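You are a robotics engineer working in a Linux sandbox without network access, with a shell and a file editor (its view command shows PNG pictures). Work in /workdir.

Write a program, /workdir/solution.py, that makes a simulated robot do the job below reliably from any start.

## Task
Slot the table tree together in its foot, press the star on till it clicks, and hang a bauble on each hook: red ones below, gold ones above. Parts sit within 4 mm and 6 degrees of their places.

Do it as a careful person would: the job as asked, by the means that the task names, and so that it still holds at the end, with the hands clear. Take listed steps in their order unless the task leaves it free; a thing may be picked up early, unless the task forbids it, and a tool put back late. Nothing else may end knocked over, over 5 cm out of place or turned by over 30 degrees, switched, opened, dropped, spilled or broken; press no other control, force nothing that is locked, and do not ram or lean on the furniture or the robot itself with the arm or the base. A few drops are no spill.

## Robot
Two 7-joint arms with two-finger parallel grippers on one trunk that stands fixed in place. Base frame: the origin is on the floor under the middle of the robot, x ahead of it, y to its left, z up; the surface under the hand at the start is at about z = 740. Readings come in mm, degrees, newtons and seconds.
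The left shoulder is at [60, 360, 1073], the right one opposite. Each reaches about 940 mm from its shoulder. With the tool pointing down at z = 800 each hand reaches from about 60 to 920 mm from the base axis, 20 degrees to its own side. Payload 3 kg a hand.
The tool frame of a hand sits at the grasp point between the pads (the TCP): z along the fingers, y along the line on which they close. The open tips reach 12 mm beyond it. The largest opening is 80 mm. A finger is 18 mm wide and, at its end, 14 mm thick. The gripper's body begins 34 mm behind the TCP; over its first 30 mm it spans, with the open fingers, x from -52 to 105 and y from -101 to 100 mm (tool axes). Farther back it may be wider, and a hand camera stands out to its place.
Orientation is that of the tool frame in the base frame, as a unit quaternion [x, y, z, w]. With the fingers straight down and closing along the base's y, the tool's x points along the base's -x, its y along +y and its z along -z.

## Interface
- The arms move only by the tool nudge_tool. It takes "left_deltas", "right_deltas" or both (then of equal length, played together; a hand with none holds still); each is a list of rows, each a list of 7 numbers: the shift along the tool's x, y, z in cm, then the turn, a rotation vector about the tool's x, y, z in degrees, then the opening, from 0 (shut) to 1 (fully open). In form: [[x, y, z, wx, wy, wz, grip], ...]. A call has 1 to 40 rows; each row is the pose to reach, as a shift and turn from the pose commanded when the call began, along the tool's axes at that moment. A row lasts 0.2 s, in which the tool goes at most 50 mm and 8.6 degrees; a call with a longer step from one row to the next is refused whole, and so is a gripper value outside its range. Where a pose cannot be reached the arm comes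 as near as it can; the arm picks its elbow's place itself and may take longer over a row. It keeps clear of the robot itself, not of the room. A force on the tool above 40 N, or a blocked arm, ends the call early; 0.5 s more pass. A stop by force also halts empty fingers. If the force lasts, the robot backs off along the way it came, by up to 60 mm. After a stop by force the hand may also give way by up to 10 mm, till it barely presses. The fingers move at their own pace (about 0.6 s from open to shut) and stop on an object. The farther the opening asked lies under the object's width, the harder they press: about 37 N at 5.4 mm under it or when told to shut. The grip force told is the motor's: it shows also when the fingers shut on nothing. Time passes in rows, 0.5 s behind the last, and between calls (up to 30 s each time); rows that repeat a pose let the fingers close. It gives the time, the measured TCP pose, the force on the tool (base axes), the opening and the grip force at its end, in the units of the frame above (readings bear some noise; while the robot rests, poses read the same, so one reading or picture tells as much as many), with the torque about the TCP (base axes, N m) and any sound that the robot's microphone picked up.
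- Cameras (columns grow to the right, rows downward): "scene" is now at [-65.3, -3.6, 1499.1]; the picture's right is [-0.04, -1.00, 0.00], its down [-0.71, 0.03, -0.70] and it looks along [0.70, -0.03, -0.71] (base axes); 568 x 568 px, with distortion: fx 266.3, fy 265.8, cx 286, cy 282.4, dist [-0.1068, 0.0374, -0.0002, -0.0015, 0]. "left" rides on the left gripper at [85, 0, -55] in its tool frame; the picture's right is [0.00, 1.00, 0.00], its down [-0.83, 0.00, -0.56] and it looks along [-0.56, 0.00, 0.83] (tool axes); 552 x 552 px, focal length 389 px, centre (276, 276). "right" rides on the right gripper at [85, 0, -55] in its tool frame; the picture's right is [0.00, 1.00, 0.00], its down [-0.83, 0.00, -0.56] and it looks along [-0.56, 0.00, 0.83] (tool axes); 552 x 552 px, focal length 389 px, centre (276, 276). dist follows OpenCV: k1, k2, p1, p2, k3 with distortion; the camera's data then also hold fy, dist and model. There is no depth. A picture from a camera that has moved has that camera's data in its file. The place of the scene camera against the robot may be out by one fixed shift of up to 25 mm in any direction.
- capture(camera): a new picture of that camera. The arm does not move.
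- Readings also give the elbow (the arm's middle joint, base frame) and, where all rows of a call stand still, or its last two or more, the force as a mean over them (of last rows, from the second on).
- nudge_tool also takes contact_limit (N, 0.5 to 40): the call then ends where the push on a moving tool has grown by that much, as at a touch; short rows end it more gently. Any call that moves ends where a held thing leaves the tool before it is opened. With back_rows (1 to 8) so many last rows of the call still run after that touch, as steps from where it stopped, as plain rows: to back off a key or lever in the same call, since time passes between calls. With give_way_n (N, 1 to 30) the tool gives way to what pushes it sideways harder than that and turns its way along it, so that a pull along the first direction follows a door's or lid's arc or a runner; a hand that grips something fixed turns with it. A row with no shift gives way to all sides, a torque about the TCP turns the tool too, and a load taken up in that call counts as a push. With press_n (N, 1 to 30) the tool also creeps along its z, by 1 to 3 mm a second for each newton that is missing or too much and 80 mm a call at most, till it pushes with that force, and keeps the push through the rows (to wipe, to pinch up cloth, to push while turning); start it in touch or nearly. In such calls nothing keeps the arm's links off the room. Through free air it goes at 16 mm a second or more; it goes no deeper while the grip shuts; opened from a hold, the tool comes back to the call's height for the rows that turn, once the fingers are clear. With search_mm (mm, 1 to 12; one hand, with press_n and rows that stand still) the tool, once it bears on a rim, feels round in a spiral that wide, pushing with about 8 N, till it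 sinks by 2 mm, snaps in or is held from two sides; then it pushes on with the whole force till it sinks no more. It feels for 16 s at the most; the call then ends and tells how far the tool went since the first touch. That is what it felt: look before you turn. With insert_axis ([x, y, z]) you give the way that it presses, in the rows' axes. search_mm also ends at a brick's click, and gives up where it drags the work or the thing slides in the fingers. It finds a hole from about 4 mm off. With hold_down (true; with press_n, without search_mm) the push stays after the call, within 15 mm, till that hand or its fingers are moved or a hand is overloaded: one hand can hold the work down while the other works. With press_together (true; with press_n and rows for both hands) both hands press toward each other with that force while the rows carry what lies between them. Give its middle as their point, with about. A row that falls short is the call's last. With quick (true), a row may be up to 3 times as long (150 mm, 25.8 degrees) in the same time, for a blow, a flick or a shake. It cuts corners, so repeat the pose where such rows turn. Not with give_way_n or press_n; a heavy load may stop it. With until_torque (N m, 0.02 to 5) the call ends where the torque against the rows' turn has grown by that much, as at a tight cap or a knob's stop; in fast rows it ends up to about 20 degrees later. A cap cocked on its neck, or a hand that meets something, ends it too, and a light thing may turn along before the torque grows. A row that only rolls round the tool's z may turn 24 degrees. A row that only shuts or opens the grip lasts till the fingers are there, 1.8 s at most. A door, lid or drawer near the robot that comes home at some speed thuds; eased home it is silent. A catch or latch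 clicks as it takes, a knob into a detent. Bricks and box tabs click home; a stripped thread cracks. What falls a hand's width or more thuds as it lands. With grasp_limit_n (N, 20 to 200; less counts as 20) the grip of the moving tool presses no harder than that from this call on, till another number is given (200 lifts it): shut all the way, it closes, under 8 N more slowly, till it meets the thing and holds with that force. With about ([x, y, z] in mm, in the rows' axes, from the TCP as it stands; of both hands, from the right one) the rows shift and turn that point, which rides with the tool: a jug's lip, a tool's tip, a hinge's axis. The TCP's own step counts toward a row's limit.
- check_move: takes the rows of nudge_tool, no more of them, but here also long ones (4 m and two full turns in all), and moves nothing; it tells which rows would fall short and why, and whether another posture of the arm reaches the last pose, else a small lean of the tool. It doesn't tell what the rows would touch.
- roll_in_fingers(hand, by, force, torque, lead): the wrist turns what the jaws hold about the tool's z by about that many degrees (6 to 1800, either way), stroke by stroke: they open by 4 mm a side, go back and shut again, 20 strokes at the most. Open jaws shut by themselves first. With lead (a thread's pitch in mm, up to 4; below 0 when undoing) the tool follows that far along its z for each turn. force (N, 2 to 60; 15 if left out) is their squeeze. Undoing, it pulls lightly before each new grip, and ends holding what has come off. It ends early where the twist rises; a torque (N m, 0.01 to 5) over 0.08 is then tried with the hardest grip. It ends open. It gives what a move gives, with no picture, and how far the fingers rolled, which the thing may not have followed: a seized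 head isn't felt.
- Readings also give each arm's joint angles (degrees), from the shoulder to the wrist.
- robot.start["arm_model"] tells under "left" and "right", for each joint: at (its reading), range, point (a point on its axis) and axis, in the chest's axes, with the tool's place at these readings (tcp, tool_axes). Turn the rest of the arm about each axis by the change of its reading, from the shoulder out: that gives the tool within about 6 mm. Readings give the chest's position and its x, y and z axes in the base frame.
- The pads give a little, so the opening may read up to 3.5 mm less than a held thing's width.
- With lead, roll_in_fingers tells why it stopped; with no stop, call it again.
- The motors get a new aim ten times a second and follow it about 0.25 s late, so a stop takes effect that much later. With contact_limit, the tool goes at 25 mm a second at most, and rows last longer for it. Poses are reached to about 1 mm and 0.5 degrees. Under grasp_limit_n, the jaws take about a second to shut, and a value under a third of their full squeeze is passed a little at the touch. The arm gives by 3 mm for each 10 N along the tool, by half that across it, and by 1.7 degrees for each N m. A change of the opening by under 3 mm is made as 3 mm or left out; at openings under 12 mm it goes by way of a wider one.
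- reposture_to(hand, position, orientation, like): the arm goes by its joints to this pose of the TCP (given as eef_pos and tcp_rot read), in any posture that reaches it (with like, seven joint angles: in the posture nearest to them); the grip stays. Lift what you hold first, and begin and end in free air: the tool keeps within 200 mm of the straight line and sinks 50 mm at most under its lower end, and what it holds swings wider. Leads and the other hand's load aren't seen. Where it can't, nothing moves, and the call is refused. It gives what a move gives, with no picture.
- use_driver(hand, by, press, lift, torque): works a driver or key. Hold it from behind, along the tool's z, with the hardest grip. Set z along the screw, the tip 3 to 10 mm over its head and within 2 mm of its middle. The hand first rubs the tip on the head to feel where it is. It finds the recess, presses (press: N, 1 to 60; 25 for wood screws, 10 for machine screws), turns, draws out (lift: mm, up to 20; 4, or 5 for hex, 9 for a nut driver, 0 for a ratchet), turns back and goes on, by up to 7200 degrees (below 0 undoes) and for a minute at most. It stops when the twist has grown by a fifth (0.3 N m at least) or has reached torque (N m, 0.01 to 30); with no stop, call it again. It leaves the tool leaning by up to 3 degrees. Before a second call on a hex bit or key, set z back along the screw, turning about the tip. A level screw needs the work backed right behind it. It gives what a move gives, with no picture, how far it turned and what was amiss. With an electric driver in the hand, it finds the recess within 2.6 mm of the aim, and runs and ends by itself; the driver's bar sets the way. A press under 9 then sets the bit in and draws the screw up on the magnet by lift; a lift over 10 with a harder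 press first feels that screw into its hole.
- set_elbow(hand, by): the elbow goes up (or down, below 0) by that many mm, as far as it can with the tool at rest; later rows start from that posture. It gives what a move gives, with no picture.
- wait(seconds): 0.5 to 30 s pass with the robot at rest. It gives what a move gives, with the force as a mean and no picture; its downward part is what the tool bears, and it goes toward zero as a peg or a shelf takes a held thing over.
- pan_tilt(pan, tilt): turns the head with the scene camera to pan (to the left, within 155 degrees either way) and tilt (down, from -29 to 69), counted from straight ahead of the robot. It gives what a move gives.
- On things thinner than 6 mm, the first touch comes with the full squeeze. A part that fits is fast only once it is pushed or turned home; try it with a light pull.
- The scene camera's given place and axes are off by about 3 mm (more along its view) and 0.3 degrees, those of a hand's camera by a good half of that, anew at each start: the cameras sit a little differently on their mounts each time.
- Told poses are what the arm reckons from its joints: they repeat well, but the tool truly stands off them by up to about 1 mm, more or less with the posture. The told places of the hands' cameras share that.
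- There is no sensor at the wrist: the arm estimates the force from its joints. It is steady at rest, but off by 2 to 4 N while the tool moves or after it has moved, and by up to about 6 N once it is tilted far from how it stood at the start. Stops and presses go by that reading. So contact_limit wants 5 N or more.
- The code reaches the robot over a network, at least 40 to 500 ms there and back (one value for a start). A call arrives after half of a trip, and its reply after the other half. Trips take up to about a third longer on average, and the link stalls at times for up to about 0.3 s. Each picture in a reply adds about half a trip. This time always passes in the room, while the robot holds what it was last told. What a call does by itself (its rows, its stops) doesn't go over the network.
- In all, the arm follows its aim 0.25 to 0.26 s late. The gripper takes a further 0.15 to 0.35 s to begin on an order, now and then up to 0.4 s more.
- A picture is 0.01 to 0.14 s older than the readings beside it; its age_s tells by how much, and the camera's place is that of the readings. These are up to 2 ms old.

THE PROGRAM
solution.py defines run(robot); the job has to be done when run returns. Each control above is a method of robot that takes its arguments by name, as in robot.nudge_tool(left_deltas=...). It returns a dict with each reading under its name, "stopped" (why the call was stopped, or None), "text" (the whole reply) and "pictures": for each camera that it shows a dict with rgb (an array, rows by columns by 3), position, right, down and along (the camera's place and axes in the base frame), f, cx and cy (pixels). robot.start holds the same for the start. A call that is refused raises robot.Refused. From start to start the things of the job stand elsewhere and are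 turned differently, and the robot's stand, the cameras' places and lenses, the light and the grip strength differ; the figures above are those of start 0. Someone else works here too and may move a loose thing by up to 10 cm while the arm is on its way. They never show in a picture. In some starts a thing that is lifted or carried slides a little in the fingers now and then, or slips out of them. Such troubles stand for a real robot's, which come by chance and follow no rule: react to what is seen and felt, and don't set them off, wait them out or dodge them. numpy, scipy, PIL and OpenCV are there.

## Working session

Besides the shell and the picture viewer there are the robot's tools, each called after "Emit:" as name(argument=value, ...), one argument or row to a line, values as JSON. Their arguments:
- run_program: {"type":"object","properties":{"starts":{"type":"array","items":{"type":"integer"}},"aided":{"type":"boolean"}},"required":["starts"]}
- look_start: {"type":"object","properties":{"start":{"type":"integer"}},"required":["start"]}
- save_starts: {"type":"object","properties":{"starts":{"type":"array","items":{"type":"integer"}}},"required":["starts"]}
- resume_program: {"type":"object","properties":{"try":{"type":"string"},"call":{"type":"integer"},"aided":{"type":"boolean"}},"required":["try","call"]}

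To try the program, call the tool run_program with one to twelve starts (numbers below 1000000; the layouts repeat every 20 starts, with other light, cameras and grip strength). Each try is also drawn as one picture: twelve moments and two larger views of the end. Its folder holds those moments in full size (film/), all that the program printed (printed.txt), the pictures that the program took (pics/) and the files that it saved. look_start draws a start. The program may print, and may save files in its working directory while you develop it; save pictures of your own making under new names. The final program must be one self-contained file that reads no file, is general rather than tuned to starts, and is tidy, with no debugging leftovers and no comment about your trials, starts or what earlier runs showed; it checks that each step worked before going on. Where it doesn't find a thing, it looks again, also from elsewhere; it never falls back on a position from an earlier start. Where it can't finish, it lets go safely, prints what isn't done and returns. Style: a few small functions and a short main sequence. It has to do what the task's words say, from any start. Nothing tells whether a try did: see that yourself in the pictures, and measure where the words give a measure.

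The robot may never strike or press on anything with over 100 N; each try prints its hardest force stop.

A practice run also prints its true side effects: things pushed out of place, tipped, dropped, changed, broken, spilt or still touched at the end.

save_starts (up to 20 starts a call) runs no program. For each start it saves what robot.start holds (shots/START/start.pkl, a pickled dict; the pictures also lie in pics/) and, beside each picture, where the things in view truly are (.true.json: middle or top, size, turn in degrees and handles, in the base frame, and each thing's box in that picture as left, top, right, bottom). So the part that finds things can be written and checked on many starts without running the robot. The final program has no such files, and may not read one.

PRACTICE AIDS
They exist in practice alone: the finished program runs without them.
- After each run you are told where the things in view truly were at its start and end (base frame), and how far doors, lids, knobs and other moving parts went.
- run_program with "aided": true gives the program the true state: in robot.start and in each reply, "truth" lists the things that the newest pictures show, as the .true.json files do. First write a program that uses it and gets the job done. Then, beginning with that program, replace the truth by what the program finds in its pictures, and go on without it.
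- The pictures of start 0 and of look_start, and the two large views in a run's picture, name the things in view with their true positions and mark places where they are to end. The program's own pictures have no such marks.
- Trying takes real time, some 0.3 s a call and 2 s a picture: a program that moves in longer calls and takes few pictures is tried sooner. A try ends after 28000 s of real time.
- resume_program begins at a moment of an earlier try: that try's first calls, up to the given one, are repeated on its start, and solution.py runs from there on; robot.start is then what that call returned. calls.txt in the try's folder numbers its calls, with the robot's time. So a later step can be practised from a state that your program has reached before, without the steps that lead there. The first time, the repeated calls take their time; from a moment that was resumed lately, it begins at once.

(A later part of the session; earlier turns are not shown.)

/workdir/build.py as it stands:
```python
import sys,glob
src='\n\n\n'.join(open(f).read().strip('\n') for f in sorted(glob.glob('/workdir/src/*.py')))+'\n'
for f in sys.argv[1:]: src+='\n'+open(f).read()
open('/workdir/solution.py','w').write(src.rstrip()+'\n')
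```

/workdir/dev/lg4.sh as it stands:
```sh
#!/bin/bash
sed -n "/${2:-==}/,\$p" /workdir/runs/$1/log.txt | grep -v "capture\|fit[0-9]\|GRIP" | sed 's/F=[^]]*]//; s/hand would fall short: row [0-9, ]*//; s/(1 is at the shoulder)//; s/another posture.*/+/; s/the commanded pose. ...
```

```bash
cd /workdir && cat src/c_arm.py src/d_find.py
```

```text
# ---------------------------------------------------------------- the arms

CLEAR_Z, LOW_Z, ELBOW_OUT = TABLE_Z + 290, TABLE_Z + 130, 1275
PLAIN_POSTURE = [0, 0, 0, 115, 0, 65, 10]
CAMERA_TILT = 34.3
CAMERA = pose((85, 0, -55), -CAMERA_TILT * Y) @ pose(turn=90 * Z)

# The way to the wall behind the table, and how far the hand may go that way at each height, past reels and a shelf.
WALL, WALL_LIMIT = heading(-44), ((1040, 1078, 1320, 1390), (750, 645, 645, 500))

# The wrist's middle joint sits behind the TCP and beside the tool's axis. Up to its limit it may be on any side.
WRIST_BACK, WRIST_ASIDE, WRIST_LIMIT = 207, 88, 515
WRIST = Ball(70, 'white').bulk + (WRIST_ASIDE, 0, -WRIST_BACK)


def filled(*boxes):
    """Points all through these boxes, each given by opposite corners."""
    return np.array([point for low, high in boxes for point in itertools.product(
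        *(np.linspace(a, b, 2 + (b - a) // 12) for a, b in zip(low, high)))])


# The gripper's body, its camera, the box across from that, and the wrist; then a finger of the shut hand.
HAND = filled(((-21, -102, -100), (21, 102, -34)), ((21, -15, -85), (105, 15, -48)),
              ((-52, -12, -80), (-21, 12, -46)), ((-42, -42, -272), (42, 42, -100)))
FINGER = filled(((-9, 0, -15), (9, 14, 12)), ((-9, 0, -34), (9, 30, -15)))


def fingers(T, opening):
    return [carry(T, (FINGER + opening / 2 * Y) * (1, side, 1)) for side in (1, -1)]


def whole_hand(T):
    return np.vstack([carry(T, HAND), *fingers(T, 50)])


class Relief:
    """A map of heights over the table, made of the hulls of these sets of points."""

    def __init__(self, things):
        heights = np.full((700, 700), TABLE_Z, np.float32)
        for points in sorted(things, key=lambda points: points[:, 2].max()):
            cv2.fillConvexPoly(heights, cv2.convexHull(self.cells(points)), points[:, 2].max())
        self.heights = cv2.dilate(heights, np.ones((3, 3)))

    @staticmethod
    def cells(points):
        return np.int32(points[:, :2] / 2 + (0.5, 350.5)).clip(0, 699)

    def over(self, points):
        """How high these points are over the map."""
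        columns, rows = self.cells(points).T
        return points[:, 2] - self.heights[rows, columns]

    def below(self, points):
        return self.over(points).min()

    def room(self, T, opening):
        """The room under the hand at this pose, less 3 mm for all but the fingers."""
        return min(self.below(carry(T, HAND)) - 3, *map(self.below, fingers(T, opening)))


class Trouble(Exception):
    """A step did not work."""


def require(condition, message):
    if not condition:
        raise Trouble(message)


class Arm:
    """One arm with its hand camera and that camera's last two views.

    While it carries a thing, load is that thing's model, held its pose in the tool's frame and source where it was.
    """

    def __init__(self, robot, side, relief):
        self.robot, self.side, self.relief = robot, side, relief
        self.sign = sign = 1 if side == 'left' else -1
        self.shoulder, self.middle_yaw = np.array([60, 360 * sign, 1073]), -75 * sign
        self.rest = tool((370, 60 + 370 * sign, 1050), 0, 10)
        self.unbent = tool((490, 20 * sign, 1080), -20 * sign, 0)
        self.mount, self.opening, self.heard, self.views = pose(), 80, '', []
        self.held = self.load = self.source = None
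        self.read(robot.start)

    def read(self, reply):
        turn = Rotation.from_quat(reply[self.side + '_tcp_rot']).as_rotvec()
        self.pose = pose(reply[self.side + '_eef_pos'], np.degrees(turn))
        self.width, self.joints = reply[self.side + '_gripper_width'], reply[self.side + '_joint angles']
        self.elbow_z, self.twist = reply[self.side + '_elbow'][2], pose(turn=self.sign * self.joints[6] * Z)
        self.heard += ''.join(line for line in reply['text'].splitlines() if line.startswith('heard'))
        if self.width < 1.5:
            self.held = None
        return reply.get('stopped')

    def rows(self, poses):
        steps = [inverse(self.pose) @ T for T in poses]
        return {self.side + '_deltas': [[*(place_of(D) / 10).tolist(), *turn_of(D).tolist(), self.opening / 80]
                                        for D in steps]}

    def push(self, *ways, step=40, turn=8, stay=0, **options):
        """Goes through these poses, or as far as it gets. Tells why it was stopped, if it was."""
        poses = between(self.pose, ways, step, turn) + [ways[-1]] * stay
        for first in range(0, len(poses), 40):
            batch = poses[first:first + 40]
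            stopped = self.read(self.robot.nudge_tool(**self.rows(batch), **options))
            if stopped or apart(self.pose, batch[-1])[0] > 5:
                return stopped

    def move(self, *ways, leeway=4, **options):
        """Goes through these poses in free air, to within leeway mm of the last and half as many degrees."""
        stopped = self.push(*ways, **options)
        if not stopped and 0.75 * leeway < apart(self.pose, ways[-1])[0] < 2 * leeway + 20:
            stopped = self.push(ways[-1], stay=1)
        far, angle = apart(self.pose, ways[-1])
        require(not stopped, stopped)
        require(max(far, 2 * angle) < leeway, f'the {self.side} hand fell short by {far:.0f} mm, {angle:.0f} degrees')

    def jaws(self, opening):
        self.opening = opening
        self.push(self.pose, stay=3)

    def slack(self, T):
        """By how many mm this tool pose lies within the arm's stretch."""
        x, y, z = carry(inverse(T), self.shoulder) + WRIST_BACK * Z
        return 719 - np.hypot(z, np.hypot(x, y) - WRIST_ASIDE)

    def roll(self, T):
        """How far this tool pose is turned from the middle of the wrist's range."""
        return wrap(bearing(T[:3, 1]) - 90 - self.middle_yaw)

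    def strain(self, poses):
        """For each of these tool poses, roughly how near the elbow and the wrist's joints come to their ends.

        It is infinite where the forearm would come near the wall or the tree.
        """
        def angle(a, b):
            return np.degrees(np.arccos(np.clip(np.sum(a * b, axis=1), -1, 1)))

        x, y, z, place = np.transpose(poses, (2, 0, 1))[..., :3]
        wrist = place - WRIST_BACK * z
        forearm = unit(wrist - self.shoulder - 400 * Z)
        hinge = unit(np.cross(forearm, z))
        shares = ((np.linalg.norm(wrist - self.shoulder, axis=1) - 520) / 160, (angle(forearm, z) - 80) / 55,
                  angle(hinge, unit(np.cross(Z, forearm))) / 110, angle(hinge, unit(y - x)) / 110)
        clear = (wrist @ WALL < WRIST_LIMIT) & (wrist @ Z > CLEAR_Z)
        return np.where(clear, np.sum(np.power(shares, 4), axis=0), np.inf)

    def may_swing_at_wall(self, T):
        """Whether the wrist is so little bent that it may turn over toward the wall on the way to this pose."""
        bend = self.joints[5] * heading(self.joints[4])[0]
        return min(bend, self.joints[5]) < 10 and carry(T, -WRIST_BACK * Z) @ WALL > WRIST_LIMIT

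    def facing(self, T):
        return bearing(place_of(T) - self.shoulder)

    def cargo(self):
        """Points round the held thing, in the tool's frame."""
        return np.zeros((1, 3)) if self.held is None else np.vstack(bulk_of(self.load, self.held))

    def wall_gap(self, T, body=HAND):
        points = carry(T, np.vstack([body, self.cargo()]))
        return np.min(np.interp(points[:, 2], *WALL_LIMIT) - points @ WALL)

    def off_wall(self, T, body=HAND):
        return shifted(T, min(self.wall_gap(T, body), 0) * WALL)

    def within_reach(self, T):
        """This pose, shifted till the arm is neither stretched nor folded right up, and off the wall."""
        while self.slack(T) < 15:
            T = shifted(T, 5 * unit(self.shoulder - place_of(T)))
        while self.slack(T) > 485:
            T = shifted(T, 5 * heading(self.facing(T)))
        return self.off_wall(T)

    def route(self, goal, height=None):
        """Poses that lead to the goal clear of the wall, by way of this height or of one that clears the tree."""
        height = height or max(CLEAR_Z, FOOT_Z + PEG_TOP + 10 + np.linalg.norm(self.cargo(), axis=1).max())
        a, b = (self.within_reach(shifted(T, (height - T[2, 3]) * Z)) if T[2, 3] < height else T
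                for T in (self.pose, goal))
        *rise, a = (self.off_wall(T, carry(self.twist, WRIST)) for T in between(self.pose, [a], 40, 8))
        middle = tool((place_of(a) + place_of(b)) / 2, self.middle_yaw + (self.roll(a) + self.roll(b)) / 2, 0)
        level = between(a, [middle, b] if abs(self.roll(a) - self.roll(b)) > 140 else [b], 38, 7.5)
        ways = [*rise, a, *map(self.within_reach, level[:-1]), b, goal]
        return list(map(self.off_wall, between(self.pose, ways, 44, 8)))

    def can_follow(self, poses):
        poses = poses[::-1][::len(poses) // 40 + 1][::-1]
        return 'every row is in reach' in self.robot.check_move(**self.rows(poses))['text']

    def can_reach(self, *ways):
        return (min(min(self.slack(T) - 8, self.wall_gap(T)) for T in ways) > 0
                and self.can_follow(self.route(ways[0]) + list(ways[1:])))

    def go_toward(self, goal):
        """Goes to this pose, or at least to its place."""
        path = self.route(goal)
        if not self.can_follow(path):
            path = self.route(shifted(self.pose, place_of(goal) - place_of(self.pose)))
        stopped = self.push(*path)
        require(not stopped, stopped)

    def parked(self):
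        return apart(self.pose, self.rest)[0] < 10

    def park(self):
        if not self.parked():
            self.go_toward(self.rest)

    def shift_elbow(self, by=400):
        self.read(self.robot.set_elbow(hand=self.side, by=by))

    def untwist(self):
        """Regains the plain posture far from the wall, with the elbow over the shoulder, where that takes no swing."""
        self.go_toward(self.unbent)
        for _ in range(5):
            self.shift_elbow()
            self.shift_elbow()
            try:
                stopped = self.read(self.robot.reposture_to(
                    hand=self.side, position=place_of(self.unbent).tolist(), like=PLAIN_POSTURE,
                    orientation=Rotation.from_matrix(self.unbent[:3, :3]).as_quat().tolist()))
                return require(not stopped, stopped)
            except self.robot.Refused:
                self.push(self.pose @ pose(turn=carry(self.twist, 20 * Y)), stay=1)
        raise Trouble(f'the {self.side} arm does not untwist')

    def travel(self, goal, height=None, then=(), **options):
        """Goes to a pose by way of this height, in a posture from which it can go on through further poses."""
        if not self.can_follow([*self.route(goal, height), *then]):
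            self.untwist()
        self.move(*self.route(goal, height), stay=1, **options)

    def look(self, at_load=False):
        """A view of the hand camera with the fingers hidden, and the held thing too unless that is looked at."""
        view = View(self.robot.capture(camera=self.side)['pictures'][self.side], self.mount)
        for points in fingers(self.pose, self.width):
            view.hide((points[:, None] + 2 * CORNERS).reshape(-1, 3))
        if self.held is not None and not at_load:
            view.hide_thing(self.load, self.pose @ self.held)
        self.views = [*self.views[-1:], view]
        return view

    def look_at(self, target, distance, yaw, dip, height=None):
        """A view of the target from this distance or more, facing yaw and looking down by dip, past the load."""
        T, relief = tool((0, 0, 0), yaw, 90 - CAMERA_TILT - dip), self.relief()
        self.opening, sight = (80, Z) if self.held is None else (0, unit(Z + 0.3 * X))
        goals = [self.within_reach(shifted(T, target - carry(T @ CAMERA, (distance + more) * sight)))
                 for more in range(0, 241, 20)]
        self.travel(next((T for T in goals if relief.room(T, 80) > 15), goals[-1]), height, leeway=40)
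        if abs(self.joints[1]) > 20 and abs(self.joints[2]) > 60:
            self.shift_elbow()
        return self.look()

    def peek(self, T):
        """A pose short of this tool pose, from which the camera sees past the fingers."""
        aside = 20 * np.sign(wrap(self.facing(T) - self.middle_yaw) - self.roll(T))
        return self.within_reach(turned(T @ pose(-60 * Z), aside, place_of(T)))

    def fits(self, relief, T, opening):
        """Whether the hand gets at this pose from above, clear of the wall and of the things in the relief."""
        return (relief.room(T, opening) > 0 and self.wall_gap(T) > 0 and 8 < self.slack(T) < 490
                and relief.room(self.peek(T), opening) > 5)

    def ease_wrist(self, T):
        """Swings the elbow out if the fingers point outward at a pose near by, so that the wrist can turn over."""
        if T[:3, 2] @ heading(self.facing(T)) > 0.4 and self.slack(T) > 200 and self.elbow_z > ELBOW_OUT + 20:
            self.shift_elbow(ELBOW_OUT - self.elbow_z)

    def take(self, thing, shapes, grasp, opening, width, height=None, then=(), entry=35 * Z):
        """Makes sure from close by that a thing is at this pose, comes in from the entry and shuts the fingers."""
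        goal, self.opening = thing @ grasp, opening
        self.ease_wrist(goal)
        self.travel(self.peek(goal), height, [shifted(goal, entry), goal, *then], leeway=40)
        seen, share, _ = fit([self.look()], shapes, thing, (0.3, 0.3, 0.3, 0, 0, 0), 4)
        require(share > 0.15 and apart(seen, thing)[0] < 4, 'it is no longer where it was seen')
        self.move(shifted(goal, entry), step=12)
        self.shut_on(thing, shapes, grasp, width)

    def shut_on(self, thing, shapes, grasp, width):
        goal, opening = thing @ grasp, self.opening
        self.push(goal, step=5, stay=1, contact_limit=10)
        require(apart(self.pose, goal)[0] < 4, 'something is in the way of the hand')
        self.jaws(0)
        if not width - 3.5 < self.width < width + 1.5:
            self.let_go(opening)
            raise Trouble('the grasp missed')
        self.held, self.load, self.source = inverse(self.pose) @ thing, shapes, thing

    def lift(self):
        self.move(shifted(self.pose, 20 * Z), self.within_reach(shifted(self.pose, 60 * Z)), step=15, leeway=20)

    def let_go(self, opening, away=None):
        self.jaws(opening)
        self.held = None
        self.move(self.pose @ pose(-45 * Z) if away is None else shifted(self.pose, away), step=15)

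    def set_down(self, thing):
        """Lowers the held thing till it is at this pose or touches, and lets it go."""
        T, relief = thing @ inverse(self.held), self.relief()
        room = min(min(relief.room(way, self.width), relief.below(carry(way, self.cargo())))
                   for way in self.route(shifted(T, 40 * Z), LOW_Z))
        self.travel(shifted(T, 40 * Z), LOW_Z if room > 8 else None, [T], step=25)
        self.push(shifted(T, -1.5 * Z), step=2, contact_limit=6)
        self.let_go(min(self.width + 16, 80))

    def put_back(self):
        if self.held is not None:
            self.set_down(self.source)


# ---------------------------------------------------------------- finding things

SWEEP = [np.array([x, y, TABLE_Z]) for x, y in ((720, 30), (820, 230), (520, -160), (600, 200), (660, -220))]


def seek(arm, spot, near, name, height=None):
    """Looks for a thing where it is expected, then all over the table. Gives what was spotted and the view."""
    for target, distance, by in [(p, 350, height) for p in near] + [(p, 480, None) for p in SWEEP]:
        view = arm.look_at(target, distance, arm.facing(pose(target)), 55, by)
        found = spot(view)
        if found is not None:
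            return found, view
    raise Trouble(f'the {name} is nowhere to be seen')


def sharpen_foot(view):
    foot, score = spot_foot(view)
    if score > 0.2:
        foot, share, _ = fit([view], FOOT_MODEL, foot, (8, 8, 0, 0, 0, 5), 8)
        if share > 0.6:
            return foot


def find_foot(arm, near):
    """The foot's pose from views all round it, which also tell how the hand camera sits on its mount."""
    foot, view = seek(arm, sharpen_foot, near, 'foot')
    views = [view] + [arm.look_at(place_of(foot), distance, arm.facing(foot) + turn, dip)
                      for distance, turn, dip in ((320, -40, 60), (380, 0, 38), (320, 40, 60))]
    foot, share, mount = fit(views, FOOT_MODEL, foot, (5, 5, 1, 0, 0, 3), 8, mount_spread=(2, 2, 2, 0.3, 0.3, 0.3))
    require(share > 0.8, 'the views of the foot do not agree')
    arm.mount = mount
    return foot


def fit_halves(views, poses):
    """Refines the poses of halves that may cover each other. Gives them with the share of their edges found."""
    poses, shares = dict(poses), {}
    for half in list(poses) * len(poses):
        covers = [(other, T) for other, T in poses.items() if other is not half]
        poses[half], shares[half], _ = fit(views, model(half), poses[half], (5, 5, 3, 3, 1, 3), 8, covers, FOOT_Z + 18)
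    return poses, min(shares.values())


def side_views(arm, base):
    return [arm.look_at(carry(base, 100 * Z), 340, arm.facing(base) + aside, 35) for aside in (30, -30)]


def find_in_rack(arm, seats, near, foot):
    """Poses of halves that stand together in these seats, away from the foot."""
    def spot(view):
        return next((T for T in spot_sheets(view, seats, RACK_Z, 105) if apart(T, foot)[0] > 70), None)

    holder, view = seek(arm, spot, [p + 60 * Z for p in near], 'tree half')
    views = [view] + side_views(arm, holder)
    guesses = [T for T in map(spot, views) if T is not None and apart(T, holder)[0] < 60]
    tried = [fit_halves(views, {half: T @ pose(turn=turn * Z) @ seat for half, seat in seats.items()})
             for T in guesses for turn in (0, 180)]
    poses, share = max(tried, key=lambda fitted: fitted[1])
    require(share > 0.45, 'the tree halves do not show clearly')
    return poses


def spot_tree(view, tree):
    """Rough poses of the halves in the foot, after a move from these poses."""
    base = tree[FOUR]
    seats = {half: inverse(base) @ T for half, T in tree.items()}
    for T in spot_sheets(view, seats, FOOT_Z, 105):
        if apart(T, base)[0] < 130:
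            moved = upright(place_of(T), yaw_of(base) + wrap(yaw_of(T) - yaw_of(base), 180 / len(tree)))
            return {half: moved @ seat for half, seat in seats.items()}


def seated(tree):
    return all(abs(T[2, 3] - FOOT_Z) < 3.5 and tilt_of(T) < 4 for T in tree.values())


def find_tree(arm, tree):
    """Poses of the halves that stand in the foot, given their last known ones."""
    poses, share = fit_halves(side_views(arm, tree[FOUR]), tree)
    if share < 0.55 or not seated(poses):
        tree, view = seek(arm, lambda view: spot_tree(view, tree), [carry(tree[FOUR], 60 * Z)], 'tree')
        poses, share = fit_halves([view] + side_views(arm, tree[FOUR]), tree)
    require(share > 0.4, 'the tree does not show clearly')
    return poses


def two_views(arm, target, distance, height=None):
    return [arm.look_at(target, distance, arm.facing(pose(target)) + aside, 52, height) for aside in (-28, 28)]


def spot_anyhow(views, shapes, sheet, middle, places):
    """The best pose of a thing with its middle near one of these places, flat if in doubt, and its share of edges."""
    centred = [(shape, pose(-middle * Z) @ local) for shape, local in shapes]
    poses = guess_poses(views, sheet, pose(-middle * Z), places, middle / 6)
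    for kept in (3, 2, 2, 1):
        tried = [fit(views, centred, T, (3, 3, 3, 6, 6, 6), 2 + middle / 20) for T in poses]
        best, shares, _ = zip(*sorted(tried, key=lambda fitted: -fitted[1])[:kept])
        poses = [T @ pose(turn=turn) for T in best for turn in (0 * Z, 180 * Z, *12 * np.eye(3), *-12 * np.eye(3))]
    flat = best[0] @ pose(turn=wrap(bearing(best[0][2]) - 90, 180) * Z)
    flat, share, _ = fit(views, centred, flat, (3, 3, 3, 6, 6, 0), 2 + middle / 20)
    return (flat if share > 0.8 * shares[0] and abs(flat[2, 1]) > 0.9 else best[0]) @ pose(-middle * Z), shares[0]


def find_anyhow(arm, name, shapes, sheet, middle, near, hide):
    """The pose of a thing that may have fallen anyhow. Hide marks in a view what else has its colour."""
    def spot(view):
        hide(view)
        patches = [view.project(p) for p, area in blobs(view, sheet.colour, BOARD_Z) if area > 300]
        rays = [[view.at_height(pixel, z) for z in (TABLE_Z + 5, BOARD_Z + 5, BOARD_Z + middle)] for pixel in patches]
        if not rays:
            return None
        places = max(rays, key=lambda places: spot_anyhow([view], shapes, sheet, middle, places)[1])
        views = two_views(arm, np.mean(places, axis=0), 120 + 2.7 * middle)
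        for other in views:
            hide(other)
        T, share = spot_anyhow([view] + views, shapes, sheet, middle, places)
        return T if share > 0.42 else None

    return seek(arm, spot, near, name)[0]


def find_half(arm, half, others, near):
    def hide(view):
        for other, T in fit_halves([view], others)[0].items():
            view.blind |= cv2.dilate(view.silhouette(other, T), np.ones((9, 9)))

    return find_anyhow(arm, 'tree half', model(half), half, 100, near, hide)


def find_star(arm, seats):
    """The star's pose: in one of these seats, or wherever else it has got to."""
    for seat in seats:
        star, share, _ = fit(two_views(arm, carry(seat, 30 * Z), 200), STAR_MODEL, seat, (4, 4, 1, 1, 1, 6), 5)
        if share > (0.55 if tilt_of(seat) < 45 else 0.3):
            return star
    near = [place_of(seats[0])]
    return find_anyhow(arm, 'star', STAR_MODEL, STAR_SHADOW, 30, near, lambda view: spot_baubles([view], []))


def spot_baubles(views, hanging):
    """The baubles that lie about in these views, each as its colour and its pose, apart from the hanging ones."""
    def distinct(a, b):
        return np.linalg.norm(a - b) > 15 and all(
            np.linalg.norm(view.project(a) - view.project(b)) > 7 * view.scale(a) for view in views)

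    for view, (colour, T) in itertools.product(views, hanging):
        view.hide_thing(bauble_model(colour), T)
    balls = []
    for colour in NOTCH:
        tried = [fit(views, model(BALLS[colour]), pose(centre), (4, 4, 8, 0, 0, 0), 8)
                 for view in views for centre in spot_balls(view, colour)]
        for ball, share, _ in sorted(tried, key=lambda fitted: -fitted[1]):
            centre = place_of(ball)
            if share > 0.45 and abs(centre[2] - BALL_Z) < 20 and all(distinct(centre, place_of(T)) for _, T in balls):
                balls.append((colour, ball))
    for view, (colour, ball) in itertools.product(views, balls):
        if colour == 'gold':
            view.hide(carry(ball, 1.1 * BALLS[colour].edges(place_of(view.pose) - place_of(ball))[0]))
    rings = [(colour, guess_poses(views, *bauble_model(colour)[1], [place_of(ball)], 0)[0]) for colour, ball in balls]
    return [(colour, fit(views, bauble_model(colour)[1:], T, (0.3, 0.3, 0.3, 4, 4, 6), 2.5)[0]) for colour, T in rings]


def place_board(baubles):
    """The pose of the board that has the most of these baubles in its seats."""
    def misfit(T):
        return sum(np.linalg.norm(carry(T, SEATS[colour] + SEAT_HEIGHT * Z) - place_of(ball), axis=1).min().clip(0, 20)
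                   for colour, ball in baubles)

    return min((upright((*ball[:2, 3], BOARD_Z), yaw) for _, ball in baubles for yaw in range(360)), key=misfit)


def find_board(arm, near):
    """The board's pose and the baubles on it."""
    def spot(view):
        centres = spot_balls(view, 'red') + spot_balls(view, 'gold')
        return np.median(centres, axis=0) if len(centres) > 3 else None

    middle, _ = seek(arm, spot, near, 'bauble board')
    baubles = spot_baubles(two_views(arm, middle, 320), [])
    require(len(baubles) > 3, 'the baubles do not show clearly')
    return place_board(baubles), baubles
```

```bash
cd /workdir && cp -r src src_bak9 && python build.py dev/log.py dev/main.py && python -c "import solution"
```

```text
(no output)
```

Emit:
run_program(
  starts=[120,121,122,123,124,125],
)

```text
start 120: the program ran to its end; ended at 3202 s after 2309 calls; force stops 0; side effects: none; picture: runs/084_start120/film.png
truly, at the start (base frame, mm): tree foot middle [730.0, -47.0, 750.0], turned -164.0 degrees; four-hook tree half middle [837.0, 201.0, 844.0], turned -131.0 degrees; two-hook tree half middle [791.0, 270.0, 850.0], turned -131.0 degrees; hanging bauble middle [489.0, -111.0, 776.0], turned -122.0 degrees; hanging bauble middle [508.0, -194.0, 776.0], turned -122.0 degrees; hanging bauble middle [457.0, -162.0, 776.0], turned -122.0 degrees; hanging bauble middle [540.0, -143.0, 776.0], turned -122.0 degrees; hanging bauble middle [426.0, -213.0, 776.0], turned -122.0 degrees; hanging bauble middle [477.0, -245.0, 776.0], turned -122.0 degrees; tree star middle [559.0, -226.0, 785.0], turned 148.0 degrees; bauble board middle [508.0, -194.0, 751.0], turned -122.0 degrees
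truly, at the end (base frame, mm): tree foot middle [731.0, -47.0, 750.0], turned -136.0 degrees; four-hook tree half middle [731.0, -47.0, 846.0], turned -136.0 degrees; two-hook tree half middle [723.0, -39.0, 852.0], turned 135.0 degrees; hanging bauble middle [489.0, -111.0, 776.0], turned -122.0 degrees; hanging bauble middle [508.0, -194.0, 776.0], turned -122.0 degrees; hanging bauble middle [457.0, -162.0, 776.0], turned -122.0 degrees; hanging bauble middle [540.0, -143.0, 776.0], turned -122.0 degrees; hanging bauble middle [675.0, -102.0, 795.0], turned -139.0 degrees; hanging bauble middle [685.0, -92.0, 855.0], turned -134.0 degrees; tree star middle [731.0, -47.0, 975.0], turned 103.0 degrees; bauble board middle [508.0, -194.0, 751.0], turned -122.0 degrees
bauble: the star is out of reach
hang_bauble: the star is out of reach
hang_bauble: the star is out of reach
hang_bauble: the star is out of reach
hang_bauble: the star is out of reach
hang_bauble: the star is out of reach
hang_bauble: the star is out of reach
hang_bauble: the star is out of reach
hang_bauble: the star is out of reach
hang_bauble: the star is out of reach
hang_bauble: the star is out of reach
hang_bauble: the star is out of reach
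hang_bauble: the star is out of reach
hang_bauble: the star is out of reach
hang_bauble: the star is out of reach
hang_bauble: the star is out of reach
hang_bauble: the star is out of reach
hang_bauble: the star is out of reach
hang_bauble: the star is out of reach
hang_bauble: the star is out of reach
hang_bauble: the star is out of reach
hang_bauble: the star is out of reach
hang_bauble: the star is out of reach
hang_bauble: the star is out of reach
hang_bauble: the star is out of reach
hang_bauble: the star is out of reach
hang_bauble: the star is out of reach
hang_bauble: the star is out of reach
hang_bauble: the star is out of reach
hang_bauble: the star is out of reach
hang_bauble: the star is out of reach
hang_bauble: the star is out of reach
hang_bauble: the star is out of reach
hang_bauble: the star is out of reach
hang_bauble: the star is out of reach
hang_bauble: the star is out of reach
hang_bauble: the star is out of reach
hang_bauble: the star is out of reach
hang_bauble: the star is out of reach
hang_bauble: the star is out of reach
hang_bauble: the star is out of reach
hang_bauble: the star is out of reach
hang_bauble: the star is out of reach
hang_bauble: the star is out of reach
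hang_bauble: the star is out of reach
hang_bauble: the star is out of reach
hang_bauble: the star is out of reach
hang_bauble: the star is out of reach
hang_bauble: the star is out of reach
hang_bauble: the star is out of reach
hang_bauble: the star is out of reach
hang_bauble: the star is out of reach
hang_bauble: the star is out of reach
hang_bauble: the star is out of reach
hang_bauble: the star is out of reach
hang_bauble: the star is out of reach
hang_bauble: the star is out of reach
hang_bauble: the star is out of reach
hang_bauble: the star is out of reach
hang_bauble: the star is out of reach
hang_bauble: the star is out of reach
hang_bauble: the star is out of reach
hang_bauble: the star is out of reach
Not done: hang a red bauble on the far side, hang a gold bauble on the far side, hang a red bauble on the left

start 121: the program ran to its end; ended at 769 s after 547 calls; force stops 0; side effects: none; picture: runs/084_start121/film.png
truly, at the start (base frame, mm): tree foot middle [702.0, 13.0, 750.0], turned -148.0 degrees; four-hook tree half middle [923.0, 104.0, 844.0], turned -153.0 degrees; two-hook tree half middle [905.0, 185.0, 850.0], turned -153.0 degrees; hanging bauble middle [460.0, -58.0, 776.0], turned -99.0 degrees; hanging bauble middle [510.0, -126.0, 776.0], turned -99.0 degrees; hanging bauble middle [451.0, -117.0, 776.0], turned -99.0 degrees; hanging bauble middle [520.0, -67.0, 776.0], turned -99.0 degrees; hanging bauble middle [442.0, -176.0, 776.0], turned -99.0 degrees; hanging bauble middle [501.0, -185.0, 776.0], turned -99.0 degrees; tree star middle [570.0, -135.0, 785.0], turned 171.0 degrees; bauble board middle [510.0, -126.0, 751.0], turned -99.0 degrees
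truly, at the end (base frame, mm): tree foot middle [699.0, 12.0, 750.0], turned -144.0 degrees; four-hook tree half middle [699.0, 11.0, 846.0], turned -143.0 degrees; two-hook tree half middle [693.0, 20.0, 852.0], turned 126.0 degrees; hanging bauble middle [655.0, 73.0, 795.0], turned 125.0 degrees; hanging bauble middle [636.0, -36.0, 796.0], turned -145.0 degrees; hanging bauble middle [750.0, 49.0, 855.0], turned 37.0 degrees; hanging bauble middle [649.0, -26.0, 855.0], turned -144.0 degrees; hanging bauble middle [762.0, 58.0, 795.0], turned 37.0 degrees; hanging bauble middle [663.0, 62.0, 855.0], turned 125.0 degrees; tree star middle [699.0, 12.0, 975.0], turned 85.0 degrees; bauble board middle [510.0, -126.0, 751.0], turned -99.0 degrees
The tree is done.

start 122: the program ran to its end; ended at 746 s after 552 calls; force stops 0; side effects: none; picture: runs/084_start122/film.png
truly, at the start (base frame, mm): tree foot middle [706.0, 0.0, 750.0], turned -141.0 degrees; four-hook tree half middle [789.0, 175.0, 844.0], turned -149.0 degrees; two-hook tree half middle [766.0, 254.0, 850.0], turned -149.0 degrees; hanging bauble middle [485.0, -49.0, 776.0], turned -129.0 degrees; hanging bauble middle [493.0, -134.0, 776.0], turned -129.0 degrees; hanging bauble middle [447.0, -96.0, 776.0], turned -129.0 degrees; hanging bauble middle [531.0, -88.0, 776.0], turned -129.0 degrees; hanging bauble middle [408.0, -142.0, 776.0], turned -129.0 degrees; hanging bauble middle [455.0, -180.0, 776.0], turned -129.0 degrees; tree star middle [539.0, -172.0, 785.0], turned 141.0 degrees; tree board middle [782.0, 217.0, 748.0], turned -149.0 degrees; bauble board middle [493.0, -134.0, 751.0], turned -129.0 degrees
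truly, at the end (base frame, mm): tree foot middle [711.0, -2.0, 750.0], turned -141.0 degrees; four-hook tree half middle [710.0, -2.0, 846.0], turned -141.0 degrees; two-hook tree half middle [704.0, 7.0, 852.0], turned 129.0 degrees; hanging bauble middle [650.0, -52.0, 795.0], turned -137.0 degrees; hanging bauble middle [662.0, 59.0, 795.0], turned 129.0 degrees; hanging bauble middle [671.0, 47.0, 855.0], turned 129.0 degrees; hanging bauble middle [662.0, -43.0, 855.0], turned -140.0 degrees; hanging bauble middle [771.0, 48.0, 795.0], turned 40.0 degrees; hanging bauble middle [758.0, 37.0, 855.0], turned 39.0 degrees; tree star middle [710.0, -2.0, 975.0], turned 78.0 degrees; bauble board middle [493.0, -134.0, 751.0], turned -129.0 degrees
The tree is done.

start 123: the program ran to its end; ended at 720 s after 519 calls; force stops 0; side effects: none; picture: runs/084_start123/film.png
truly, at the start (base frame, mm): tree foot middle [754.0, 6.0, 750.0], turned -130.0 degrees; four-hook tree half middle [846.0, 214.0, 844.0], turned -116.0 degrees; two-hook tree half middle [784.0, 268.0, 850.0], turned -116.0 degrees; hanging bauble middle [422.0, -43.0, 776.0], turned -119.0 degrees; hanging bauble middle [445.0, -125.0, 776.0], turned -119.0 degrees; hanging bauble middle [393.0, -95.0, 776.0], turned -119.0 degrees; hanging bauble middle [474.0, -73.0, 776.0], turned -119.0 degrees; hanging bauble middle [363.0, -148.0, 776.0], turned -119.0 degrees; hanging bauble middle [415.0, -177.0, 776.0], turned -119.0 degrees; tree star middle [497.0, -155.0, 785.0], turned 151.0 degrees; bauble board middle [445.0, -125.0, 751.0], turned -119.0 degrees; tree board middle [818.0, 246.0, 748.0], turned -116.0 degrees
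truly, at the end (base frame, mm): tree foot middle [756.0, 6.0, 750.0], turned -133.0 degrees; four-hook tree half middle [757.0, 6.0, 846.0], turned -133.0 degrees; two-hook tree half middle [749.0, 14.0, 852.0], turned 136.0 degrees; hanging bauble middle [704.0, -51.0, 795.0], turned -135.0 degrees; hanging bauble middle [700.0, 60.0, 795.0], turned 136.0 degrees; hanging bauble middle [712.0, 49.0, 855.0], turned 136.0 degrees; hanging bauble middle [714.0, -41.0, 855.0], turned -135.0 degrees; hanging bauble middle [810.0, 64.0, 795.0], turned 48.0 degrees; hanging bauble middle [799.0, 52.0, 855.0], turned 48.0 degrees; tree star middle [757.0, 6.0, 975.0], turned 75.0 degrees; bauble board middle [445.0, -125.0, 751.0], turned -119.0 degrees
The tree is done.

start 124: the program ran to its end; ended at 1160 s after 713 calls; force stops 0; side effects: none; picture: runs/084_start124/film.png
truly, at the start (base frame, mm): tree foot middle [722.0, 8.0, 750.0], turned -146.0 degrees; four-hook tree half middle [858.0, 118.0, 844.0], turned -167.0 degrees; two-hook tree half middle [861.0, 201.0, 850.0], turned -167.0 degrees; hanging bauble middle [605.0, -95.0, 776.0], turned -154.0 degrees; hanging bauble middle [577.0, -175.0, 776.0], turned -154.0 degrees; hanging bauble middle [551.0, -121.0, 776.0], turned -154.0 degrees; hanging bauble middle [631.0, -149.0, 776.0], turned -154.0 degrees; hanging bauble middle [497.0, -147.0, 776.0], turned -154.0 degrees; hanging bauble middle [523.0, -201.0, 776.0], turned -154.0 degrees; tree star middle [604.0, -229.0, 785.0], turned 116.0 degrees; bauble board middle [577.0, -175.0, 751.0], turned -154.0 degrees; tree board middle [865.0, 161.0, 748.0], turned -167.0 degrees
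truly, at the end (base frame, mm): tree foot middle [720.0, 10.0, 750.0], turned -147.0 degrees; four-hook tree half middle [720.0, 9.0, 846.0], turned -147.0 degrees; two-hook tree half middle [714.0, 18.0, 852.0], turned 122.0 degrees; hanging bauble middle [654.0, -34.0, 795.0], turned -149.0 degrees; hanging bauble middle [677.0, 75.0, 796.0], turned 118.0 degrees; hanging bauble middle [685.0, 63.0, 856.0], turned 120.0 degrees; hanging bauble middle [666.0, -26.0, 855.0], turned -150.0 degrees; hanging bauble middle [784.0, 51.0, 795.0], turned 35.0 degrees; hanging bauble middle [772.0, 43.0, 855.0], turned 34.0 degrees; tree star middle [720.0, 9.0, 975.0], turned 78.0 degrees; bauble board middle [577.0, -174.0, 751.0], turned -154.0 degrees
press_star: stopped in row 5 (right hand): the held thing left the tool; the commanded pose is now the measure
press_star: it is no longer where it was seen
The tree is done.

start 125: the program ran to its end; ended at 1568 s after 1073 calls; force stops 0; side effects: none; picture: runs/084_start125/film.png
truly, at the start (base frame, mm): tree foot middle [700.0, 18.0, 750.0], turned -148.0 degrees; four-hook tree half middle [871.0, 138.0, 844.0], turned -164.0 degrees; two-hook tree half middle [869.0, 220.0, 850.0], turned -164.0 degrees; hanging bauble middle [501.0, -26.0, 776.0], turned -150.0 degrees; hanging bauble middle [479.0, -108.0, 776.0], turned -150.0 degrees; hanging bauble middle [449.0, -56.0, 776.0], turned -150.0 degrees; hanging bauble middle [531.0, -79.0, 776.0], turned -150.0 degrees; hanging bauble middle [397.0, -86.0, 776.0], turned -150.0 degrees; hanging bauble middle [426.0, -138.0, 776.0], turned -150.0 degrees; tree star middle [508.0, -160.0, 785.0], turned 120.0 degrees; bauble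 board middle [479.0, -108.0, 751.0], turned -150.0 degrees; tree board middle [875.0, 181.0, 748.0], turned -164.0 degrees
truly, at the end (base frame, mm): tree foot middle [699.0, 21.0, 750.0], turned -149.0 degrees; four-hook tree half middle [699.0, 20.0, 846.0], turned -149.0 degrees; two-hook tree half middle [693.0, 29.0, 852.0], turned 121.0 degrees; hanging bauble middle [636.0, -18.0, 795.0], turned -153.0 degrees; hanging bauble middle [659.0, 86.0, 795.0], turned 121.0 degrees; hanging bauble middle [666.0, 73.0, 855.0], turned 126.0 degrees; hanging bauble middle [644.0, -14.0, 855.0], turned -155.0 degrees; hanging bauble middle [762.0, 59.0, 795.0], turned 34.0 degrees; hanging bauble middle [751.0, 53.0, 856.0], turned 47.0 degrees; tree star middle [699.0, 20.0, 975.0], turned 81.0 degrees; bauble board middle [479.0, -109.0, 751.0], turned -151.0 degrees
press_star: stopped in row 5 (right hand): the held thing left the tool; the commanded pose is now the measure
hang_bauble: the bauble does not hang straight on its hook
hang_bauble: the bauble does not hang straight on its hook
The tree is done.
```

```bash
cd /workdir && grep -n "^==" runs/084_start120/log.txt | head -12; dev/lg4.sh 084_start120 "== press_star" 110
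```

```text
1:== survey [] call 0 t 0.0
33:== slot_half ['four'] call 40 t 48.8
78:== slot_half ['two'] call 85 t 120.1
130:== press_star [] call 137 t 207.6
174:== hang_bauble ['far', 'red'] call 174 t 259.4
291:== hang_bauble ['far', 'gold'] call 310 t 438.2
415:== hang_bauble ['left', 'red'] call 457 t 637.0
555:== hang_bauble ['left', 'gold'] call 621 t 857.4
679:== hang_bauble ['near', 'red'] call 768 t 1058.0
822:== hang_bauble ['near', 'gold'] call 903 t 1249.2
873:== right_tree [] call 952 t 1316.5
879:== check_baubles [] call 958 t 1323.1
== press_star [] call 137 t 207.6
 #139 t=210 r 11 p=[591, -158, 1020] w=80 q=[20, 0, -1, 131, 22, 34, -53] 
 #142 t=213 r 12 p=[552, -30, 1018] w=80 q=[28, 5, 8, 126, -24, 36, 59] 
 fit_halves 0.82 four [730 -47 746. ] yaw -163 tilt [0 0] two [730 -47 746] yaw 106 tilt [-0. 0]
 #145 t=216 r 11 p=[525, -218, 895] w=80 q=[19, 6, -2, 142, -3, 29, 33] 
 #148 t=221 r 17 p=[533, -249, 894] w=80 q=[21, 6, -8, 142, 5, 28, -34] 
 #151 t=224 r 13 p=[542, -238, 848] w=32 q=[26, 15, -6, 142, 65, 8, -82] 
 #153 t=226 r 3 p=[558, -227, 827] w=32 q=[22, 19, -4, 137, 61, 16, -100] 
 #154 t=228 r 9 {'contact_limit': 10} p=[558, -225, 792] w=32 q=[20, 25, -1, 134, 71, 14, -109] 
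 #155 t=230 r 4 p=[558, -225, 792] w=8 q=[20, 25, -1, 134, 71, 14, -109] 
 #156 t=231 r 5 p=[558, -225, 852] w=8 q=[24, 15, -7, 138, 57, 18, -95] 
 #158 t=235 r 17 p=[730, -45, 1016] w=8 q=[39, 30, -14, 90, -9, 46, 48] 
 #159 t=236 r 3 p=[731, -47, 1011] w=8 q=[39, 30, -14, 90, -9, 45, 48] 
 #162 t=240 l 16 p=[702, 112, 1052] w=80 q=[138, -37, -114, 106, 5, 38, -70] 
 #163 elbow left 242 [153, -26, -133, 105, 27, 42, -84] None
 #165 t=243 r 3 p=[730, -47, 1001] w=8 q=[39, 31, -14, 91, -9, 44, 48] 
 #168 t=248 r 15 {'contact_limit': 6} p=[731, -47, 983] w=8 q=[39, 32, -14, 92, -9, 42, 49] stopped in row 15 (right hand): the force on the tool changed by as much as wa
 #169 t=250 r 9 {'press_n': 15, 'insert_axis': [0.3437840823359192, 0.0006083540620641439, 0.9390485262422728]} p=[731, -46, 982] w=8 q=[39, 32, -14, 92, -9, 42, 49] hear
 #170 t=252 r 9 {'press_n': 2, 'insert_axis': [0.3437840823359192, 0.0006083540620641439, 0.9390485262422728]} p=[730, -47, 982] w=8 q=[39, 32, -14, 92, -9, 42, 49] 
 #171 t=254 r 4 p=[730, -47, 982] w=32 q=[39, 32, -14, 92, -9, 42, 49] 
 #172 t=255 r 3 p=[715, -43, 1024] w=32 q=[40, 28, -14, 93, -10, 46, 49] 
 #174 t=259 l 15 p=[369, 430, 1049] w=80 q=[126, 60, -142, 164, 41, 66, -46] 
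== hang_bauble ['far', 'red'] call 174 t 259.4
 #176 t=262 r 13 p=[590, -158, 1020] w=80 q=[20, 0, -1, 131, 23, 33, -53] 
 #179 t=265 r 11 p=[552, -31, 1019] w=80 q=[28, 4, 7, 126, -24, 36, 58] 
 fit_halves 0.80 four [730 -47 746] yaw -163 tilt [ 0 -0. ] two [730 -47 746] yaw 107 tilt [-0 0]
 #182 t=268 r 10 p=[400, -180, 960] w=80 q=[29, -19, 0, 158, -4, 38, 39] 
 #185 t=272 r 13 p=[435, -274, 958] w=80 q=[35, -21, -25, 159, -10, 38, -29] 
 spot_baubles r[ 426. -214. 766.]y-119t1 r[ 508. -194. 766.]y-122t1 r[ 489. -111. 766.]y-123t0 g[ 457. -162. 767.]y61t1 g[ 540. -143. 767.]y-121t1 g[ 477. -245. 766.]y54t
hang_bauble: the star is out of reach
 #188 t=278 r 4 p=[435, -274, 958] w=80 q=[35, -21, -25, 159, -10, 38, -29] 
 #189 t=279 r 2 p=[434, -275, 988] w=80 q=[34, -26, -24, 157, -11, 44, -28] 
 #191 t=282 r 10 p=[370, -310, 1050] w=80 q=[18, -50, -8, 166, -10, 54, 17] 
 #193 t=285 r 11 p=[491, -20, 1079] w=80 q=[33, 0, 5, 117, 0, 63, 18] 
 #194 elbow right 286 [33, 0, 5, 117, 0, 63, 18] None
 #195 elbow right 287 [33, 0, 5, 117, 0, 63, 18] None
 #196 reposture right 288 [33, -0, 4, 117, 0, 62, 18] None
 #198 t=291 r 11 p=[368, -309, 1050] w=80 q=[17, -50, -7, 166, -9, 54, 17] 
 #200 t=294 r 11 p=[591, -159, 1019] w=80 q=[45, 1, -26, 131, 22, 34, -53] 
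 #203 t=297 r 11 p=[551, -31, 1020] w=80 q=[52, 4, -16, 126, -21, 35, 57] 
 fit_halves 0.79 four [730 -47 746] yaw -163 tilt [0 0] two [730 -47 746] yaw 106 tilt [-0. 0]
 #206 t=300 r 10 p=[399, -179, 959] w=80 q=[51, -21, -24, 158, -17, 39, 49] 
 #209 t=303 r 13 p=[436, -274, 959] w=80 q=[58, -27, -49, 157, -28, 42, -16] 
 spot_baubles r[ 425. -214. 767.]y-120t1 r[ 508. -194. 767.]y59t1 r[ 488. -112. 767.]y58t0 g[ 539. -143. 767.]y-122t1 g[ 457. -162. 767.]y54t1 g[ 476. -245. 766.]y-124t2
hang_bauble: the star is out of reach
 #212 t=310 r 4 p=[436, -274, 959] w=80 q=[58, -27, -49, 157, -28, 42, -16] 
 #213 t=311 r 2 p=[435, -276, 988] w=80 q=[56, -32, -47, 156, -29, 48, -15] 
 #215 t=314 r 10 p=[369, -309, 1050] w=80 q=[34, -53, -24, 165, -26, 58, 30] 
 #217 t=317 r 11 p=[489, -18, 1080] w=80 q=[58, 0, -20, 118, 0, 62, 18] 
 #218 elbow right 318 [58, 0, -20, 118, 0, 62, 18] None
 #219 elbow right 318 [58, 0, -20, 118, 0, 62, 18] None
 #220 reposture right 320 [57, -0, -19, 117, -0, 62, 18] None
 #222 t=323 r 11 p=[370, -309, 1051] w=80 q=[33, -53, -23, 165, -26, 58, 29] 
 #224 t=326 r 11 p=[591, -158, 1020] w=80 q=[88, 1, -68, 131, 24, 34, -54] 
 #227 t=329 r 11 p=[551, -31, 1020] w=80 q=[94, 8, -59, 127, -12, 34, 50] 
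 fit_halves 0.79 four [730 -47 746] yaw -163 tilt [0 0] two [730 -47 746] yaw 106 tilt [-0 0]
 #230 t=332 r 10 p=[400, -179, 959] w=80 q=[81, -32, -56, 156, -40, 47, 66] 
 #233 t=336 r 13 p=[435, -275, 958] w=80 q=[81, -53, -72, 154, -58, 61, 5] 
 #234 elbow right 337 [46, -23, -36, 158, -18, 39, -24] None
 spot_baubles r[ 426. -213. 766.]y-122t1 r[ 508. -194. 767.]y59t0 r[ 489. -111. 766.]y-122t1 g[ 457. -162. 767.]y56t1 g[ 540. -143. 766.]y-122t1 g[ 477. -245. 766.]y-124t
hang_bauble: the star is out of reach
 #237 t=344 r 4 p=[436, -274, 958] w=80 q=[46, -23, -36, 158, -18, 39, -24] 
 #238 t=345 r 2 p=[434, -276, 988] w=80 q=[44, -28, -34, 156, -18, 46, -23] 
 #240 t=348 r 10 p=[370, -309, 1050] w=80 q=[25, -51, -16, 166, -17, 55, 23] 
 #242 t=351 r 11 p=[490, -19, 1078] w=80 q=[43, 0, -5, 117, 0, 63, 19] 
 #243 elbow right 352 [43, 0, -5, 117, 0, 63, 19] None
 #244 elbow right 353 [43, 0, -5, 117, 0, 63, 19] None
 #245 reposture right 354 [43, -0, -4, 117, 0, 62, 18] None
 #247 t=357 r 11 p=[369, -310, 1050] w=80 q=[23, -51, -13, 166, -16, 55, 21] 
 #249 t=360 r 11 p=[592, -159, 1020] w=80 q=[59, 1, -40, 131, 22, 33, -53] 
 #252 t=363 r 11 p=[550, -32, 1020] w=80 q=[64, 5, -29, 126, -20, 35, 55] 
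 fit_halves 0.80 four [730 -47 746] yaw -163 tilt [ 0 -0. ] two [730 -47 746] yaw 106 tilt [-0 0]
 #255 t=366 r 10 p=[400, -178, 958] w=80 q=[62, -23, -36, 158, -24, 41, 54] 
 #258 t=369 r 13 p=[435, -275, 958] w=80 q=[68, -35, -61, 156, -39, 47, -8] 
 #259 elbow right 371 [46, -23, -36, 158, -18, 40, -24] None
 spot_baubles r[ 426. -213. 766.]y-122t1 r[ 508. -194. 767.]y-122t1 r[ 489. -111. 766.]y-122t0 g[ 540. -143. 767.]y-122t1 g[ 477. -245. 766.]y-123t2 g[ 457. -162. 767.]y-
hang_bauble: the star is out of reach
 #262 t=377 r 4 p=[435, -275, 958] w=80 q=[46, -23, -36, 158, -18, 40, -24] 
 #263 t=378 r 2 p=[435, -276, 988] w=80 q=[44, -28, -34, 156, -18, 46, -23] 
 #265 t=381 r 10 p=[369, -310, 1050] w=80 q=[24, -51, -15, 166, -18, 55, 23] 
 #267 t=384 r 11 p=[490, -19, 1079] w=80 q=[43, 0, -5, 117, 0, 63, 18] 
 #268 elbow right 385 [43, 0, -5, 117, 0, 63, 18] None
 #269 elbow right 386 [43, 0, -5, 117, 0, 63, 18] None
 #270 reposture right 387 [43, -0, -4, 117, 0, 62, 18] None
 #272 t=390 r 11 p=[370, -310, 1049] w=80 q=[23, -51, -14, 166, -16, 54, 21] 
 #274 t=393 r 11 p=[591, -159, 1020] w=80 q=[57, 0, -38, 131, 22, 33, -53] 
 #277 t=397 r 12 p=[552, -31, 1020] w=80 q=[62, 5, -27, 126, -19, 35, 55] 
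 fit_halves 0.80 four [730 -47 746] yaw -163 tilt [0 0] two [730 -47 746] yaw 106 tilt [-0. 0]
 #280 t=400 r 10 p=[399, -179, 958] w=80 q=[62, -23, -36, 158, -24, 41, 54] 
 #283 t=403 r 13 p=[437, -274, 958] w=80 q=[68, -35, -61, 156, -40, 46, -8] 
 #284 elbow right 404 [46, -23, -36, 158, -18, 39, -24] None
 spot_baubles r[ 425. -213. 766.]y60t1 r[ 508. -194. 767.]y58t1 r[ 488. -111. 767.]y58t0 g[ 540. -143. 767.]y-121t1 g[ 457. -162. 767.]y-122t1 g[ 477. -245. 766.]y-126t2
hang_bauble: the star is out of reach
 #287 t=411 r 4 p=[436, -274, 958] w=80 q=[46, -23, -36, 158, -18, 39, -24] 
 #288 t=412 r 2 p=[435, -276, 988] w=80 q=[44, -28, -34, 157, -18, 45, -23] 
 #290 t=415 r 10 p=[370, -310, 1049] w=80 q=[25, -51, -15, 166, -18, 55, 23] 
 #292 t=418 r 11 p=[489, -18, 1081] w=80 q=[43, 0, -5, 118, 0, 63, 18] 
 #293 elbow right 419 [43, 0, -5, 118, 0, 62, 18] None
 #294 elbow right 419 [43, 0, -5, 118, 0, 62, 18] None
 #295 reposture right 421 [43, -0, -4, 117, -0, 62, 18] None
 #297 t=424 r 11 p=[370, -310, 1048] w=80 q=[23, -50, -14, 166, -15, 54, 21] 
 #299 t=427 r 11 p=[592, -159, 1020] w=80 q=[57, 1, -38, 131, 22, 33, -53] 
 #302 t=430 r 11 p=[550, -31, 1020] w=80 q=[62, 5, -27, 126, -20, 35, 56] 
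 fit_halves 0.80 four [730 -47 746] yaw -163 tilt [0 0] two [730 -47 746] yaw 106 tilt [-0. 0]
 #305 t=433 r 10 p=[400, -179, 959] w=80 q=[62, -23, -36, 158, -24, 41, 54] 
 #308 t=436 r 13 p=[436, -274, 958] w=80 q=[68, -35, -60, 156, -39, 47, -8] 
 #309 elbow right 438 [42, -22, -32, 158, -15, 39, -26] None
 spot_baubles r[ 425. -214. 767.]y59t1 r[ 508. -194. 767.]y-122t1 r[ 488. -112. 767.]y-122t0 g[ 539. -143. 767.]y59t1 g[ 457. -162. 767.]y-124t1 g[ 476. -245. 766.]y-125t
hang_bauble: the star is out of reach
== hang_bauble ['far', 'gold'] call 310 t 438.2
```

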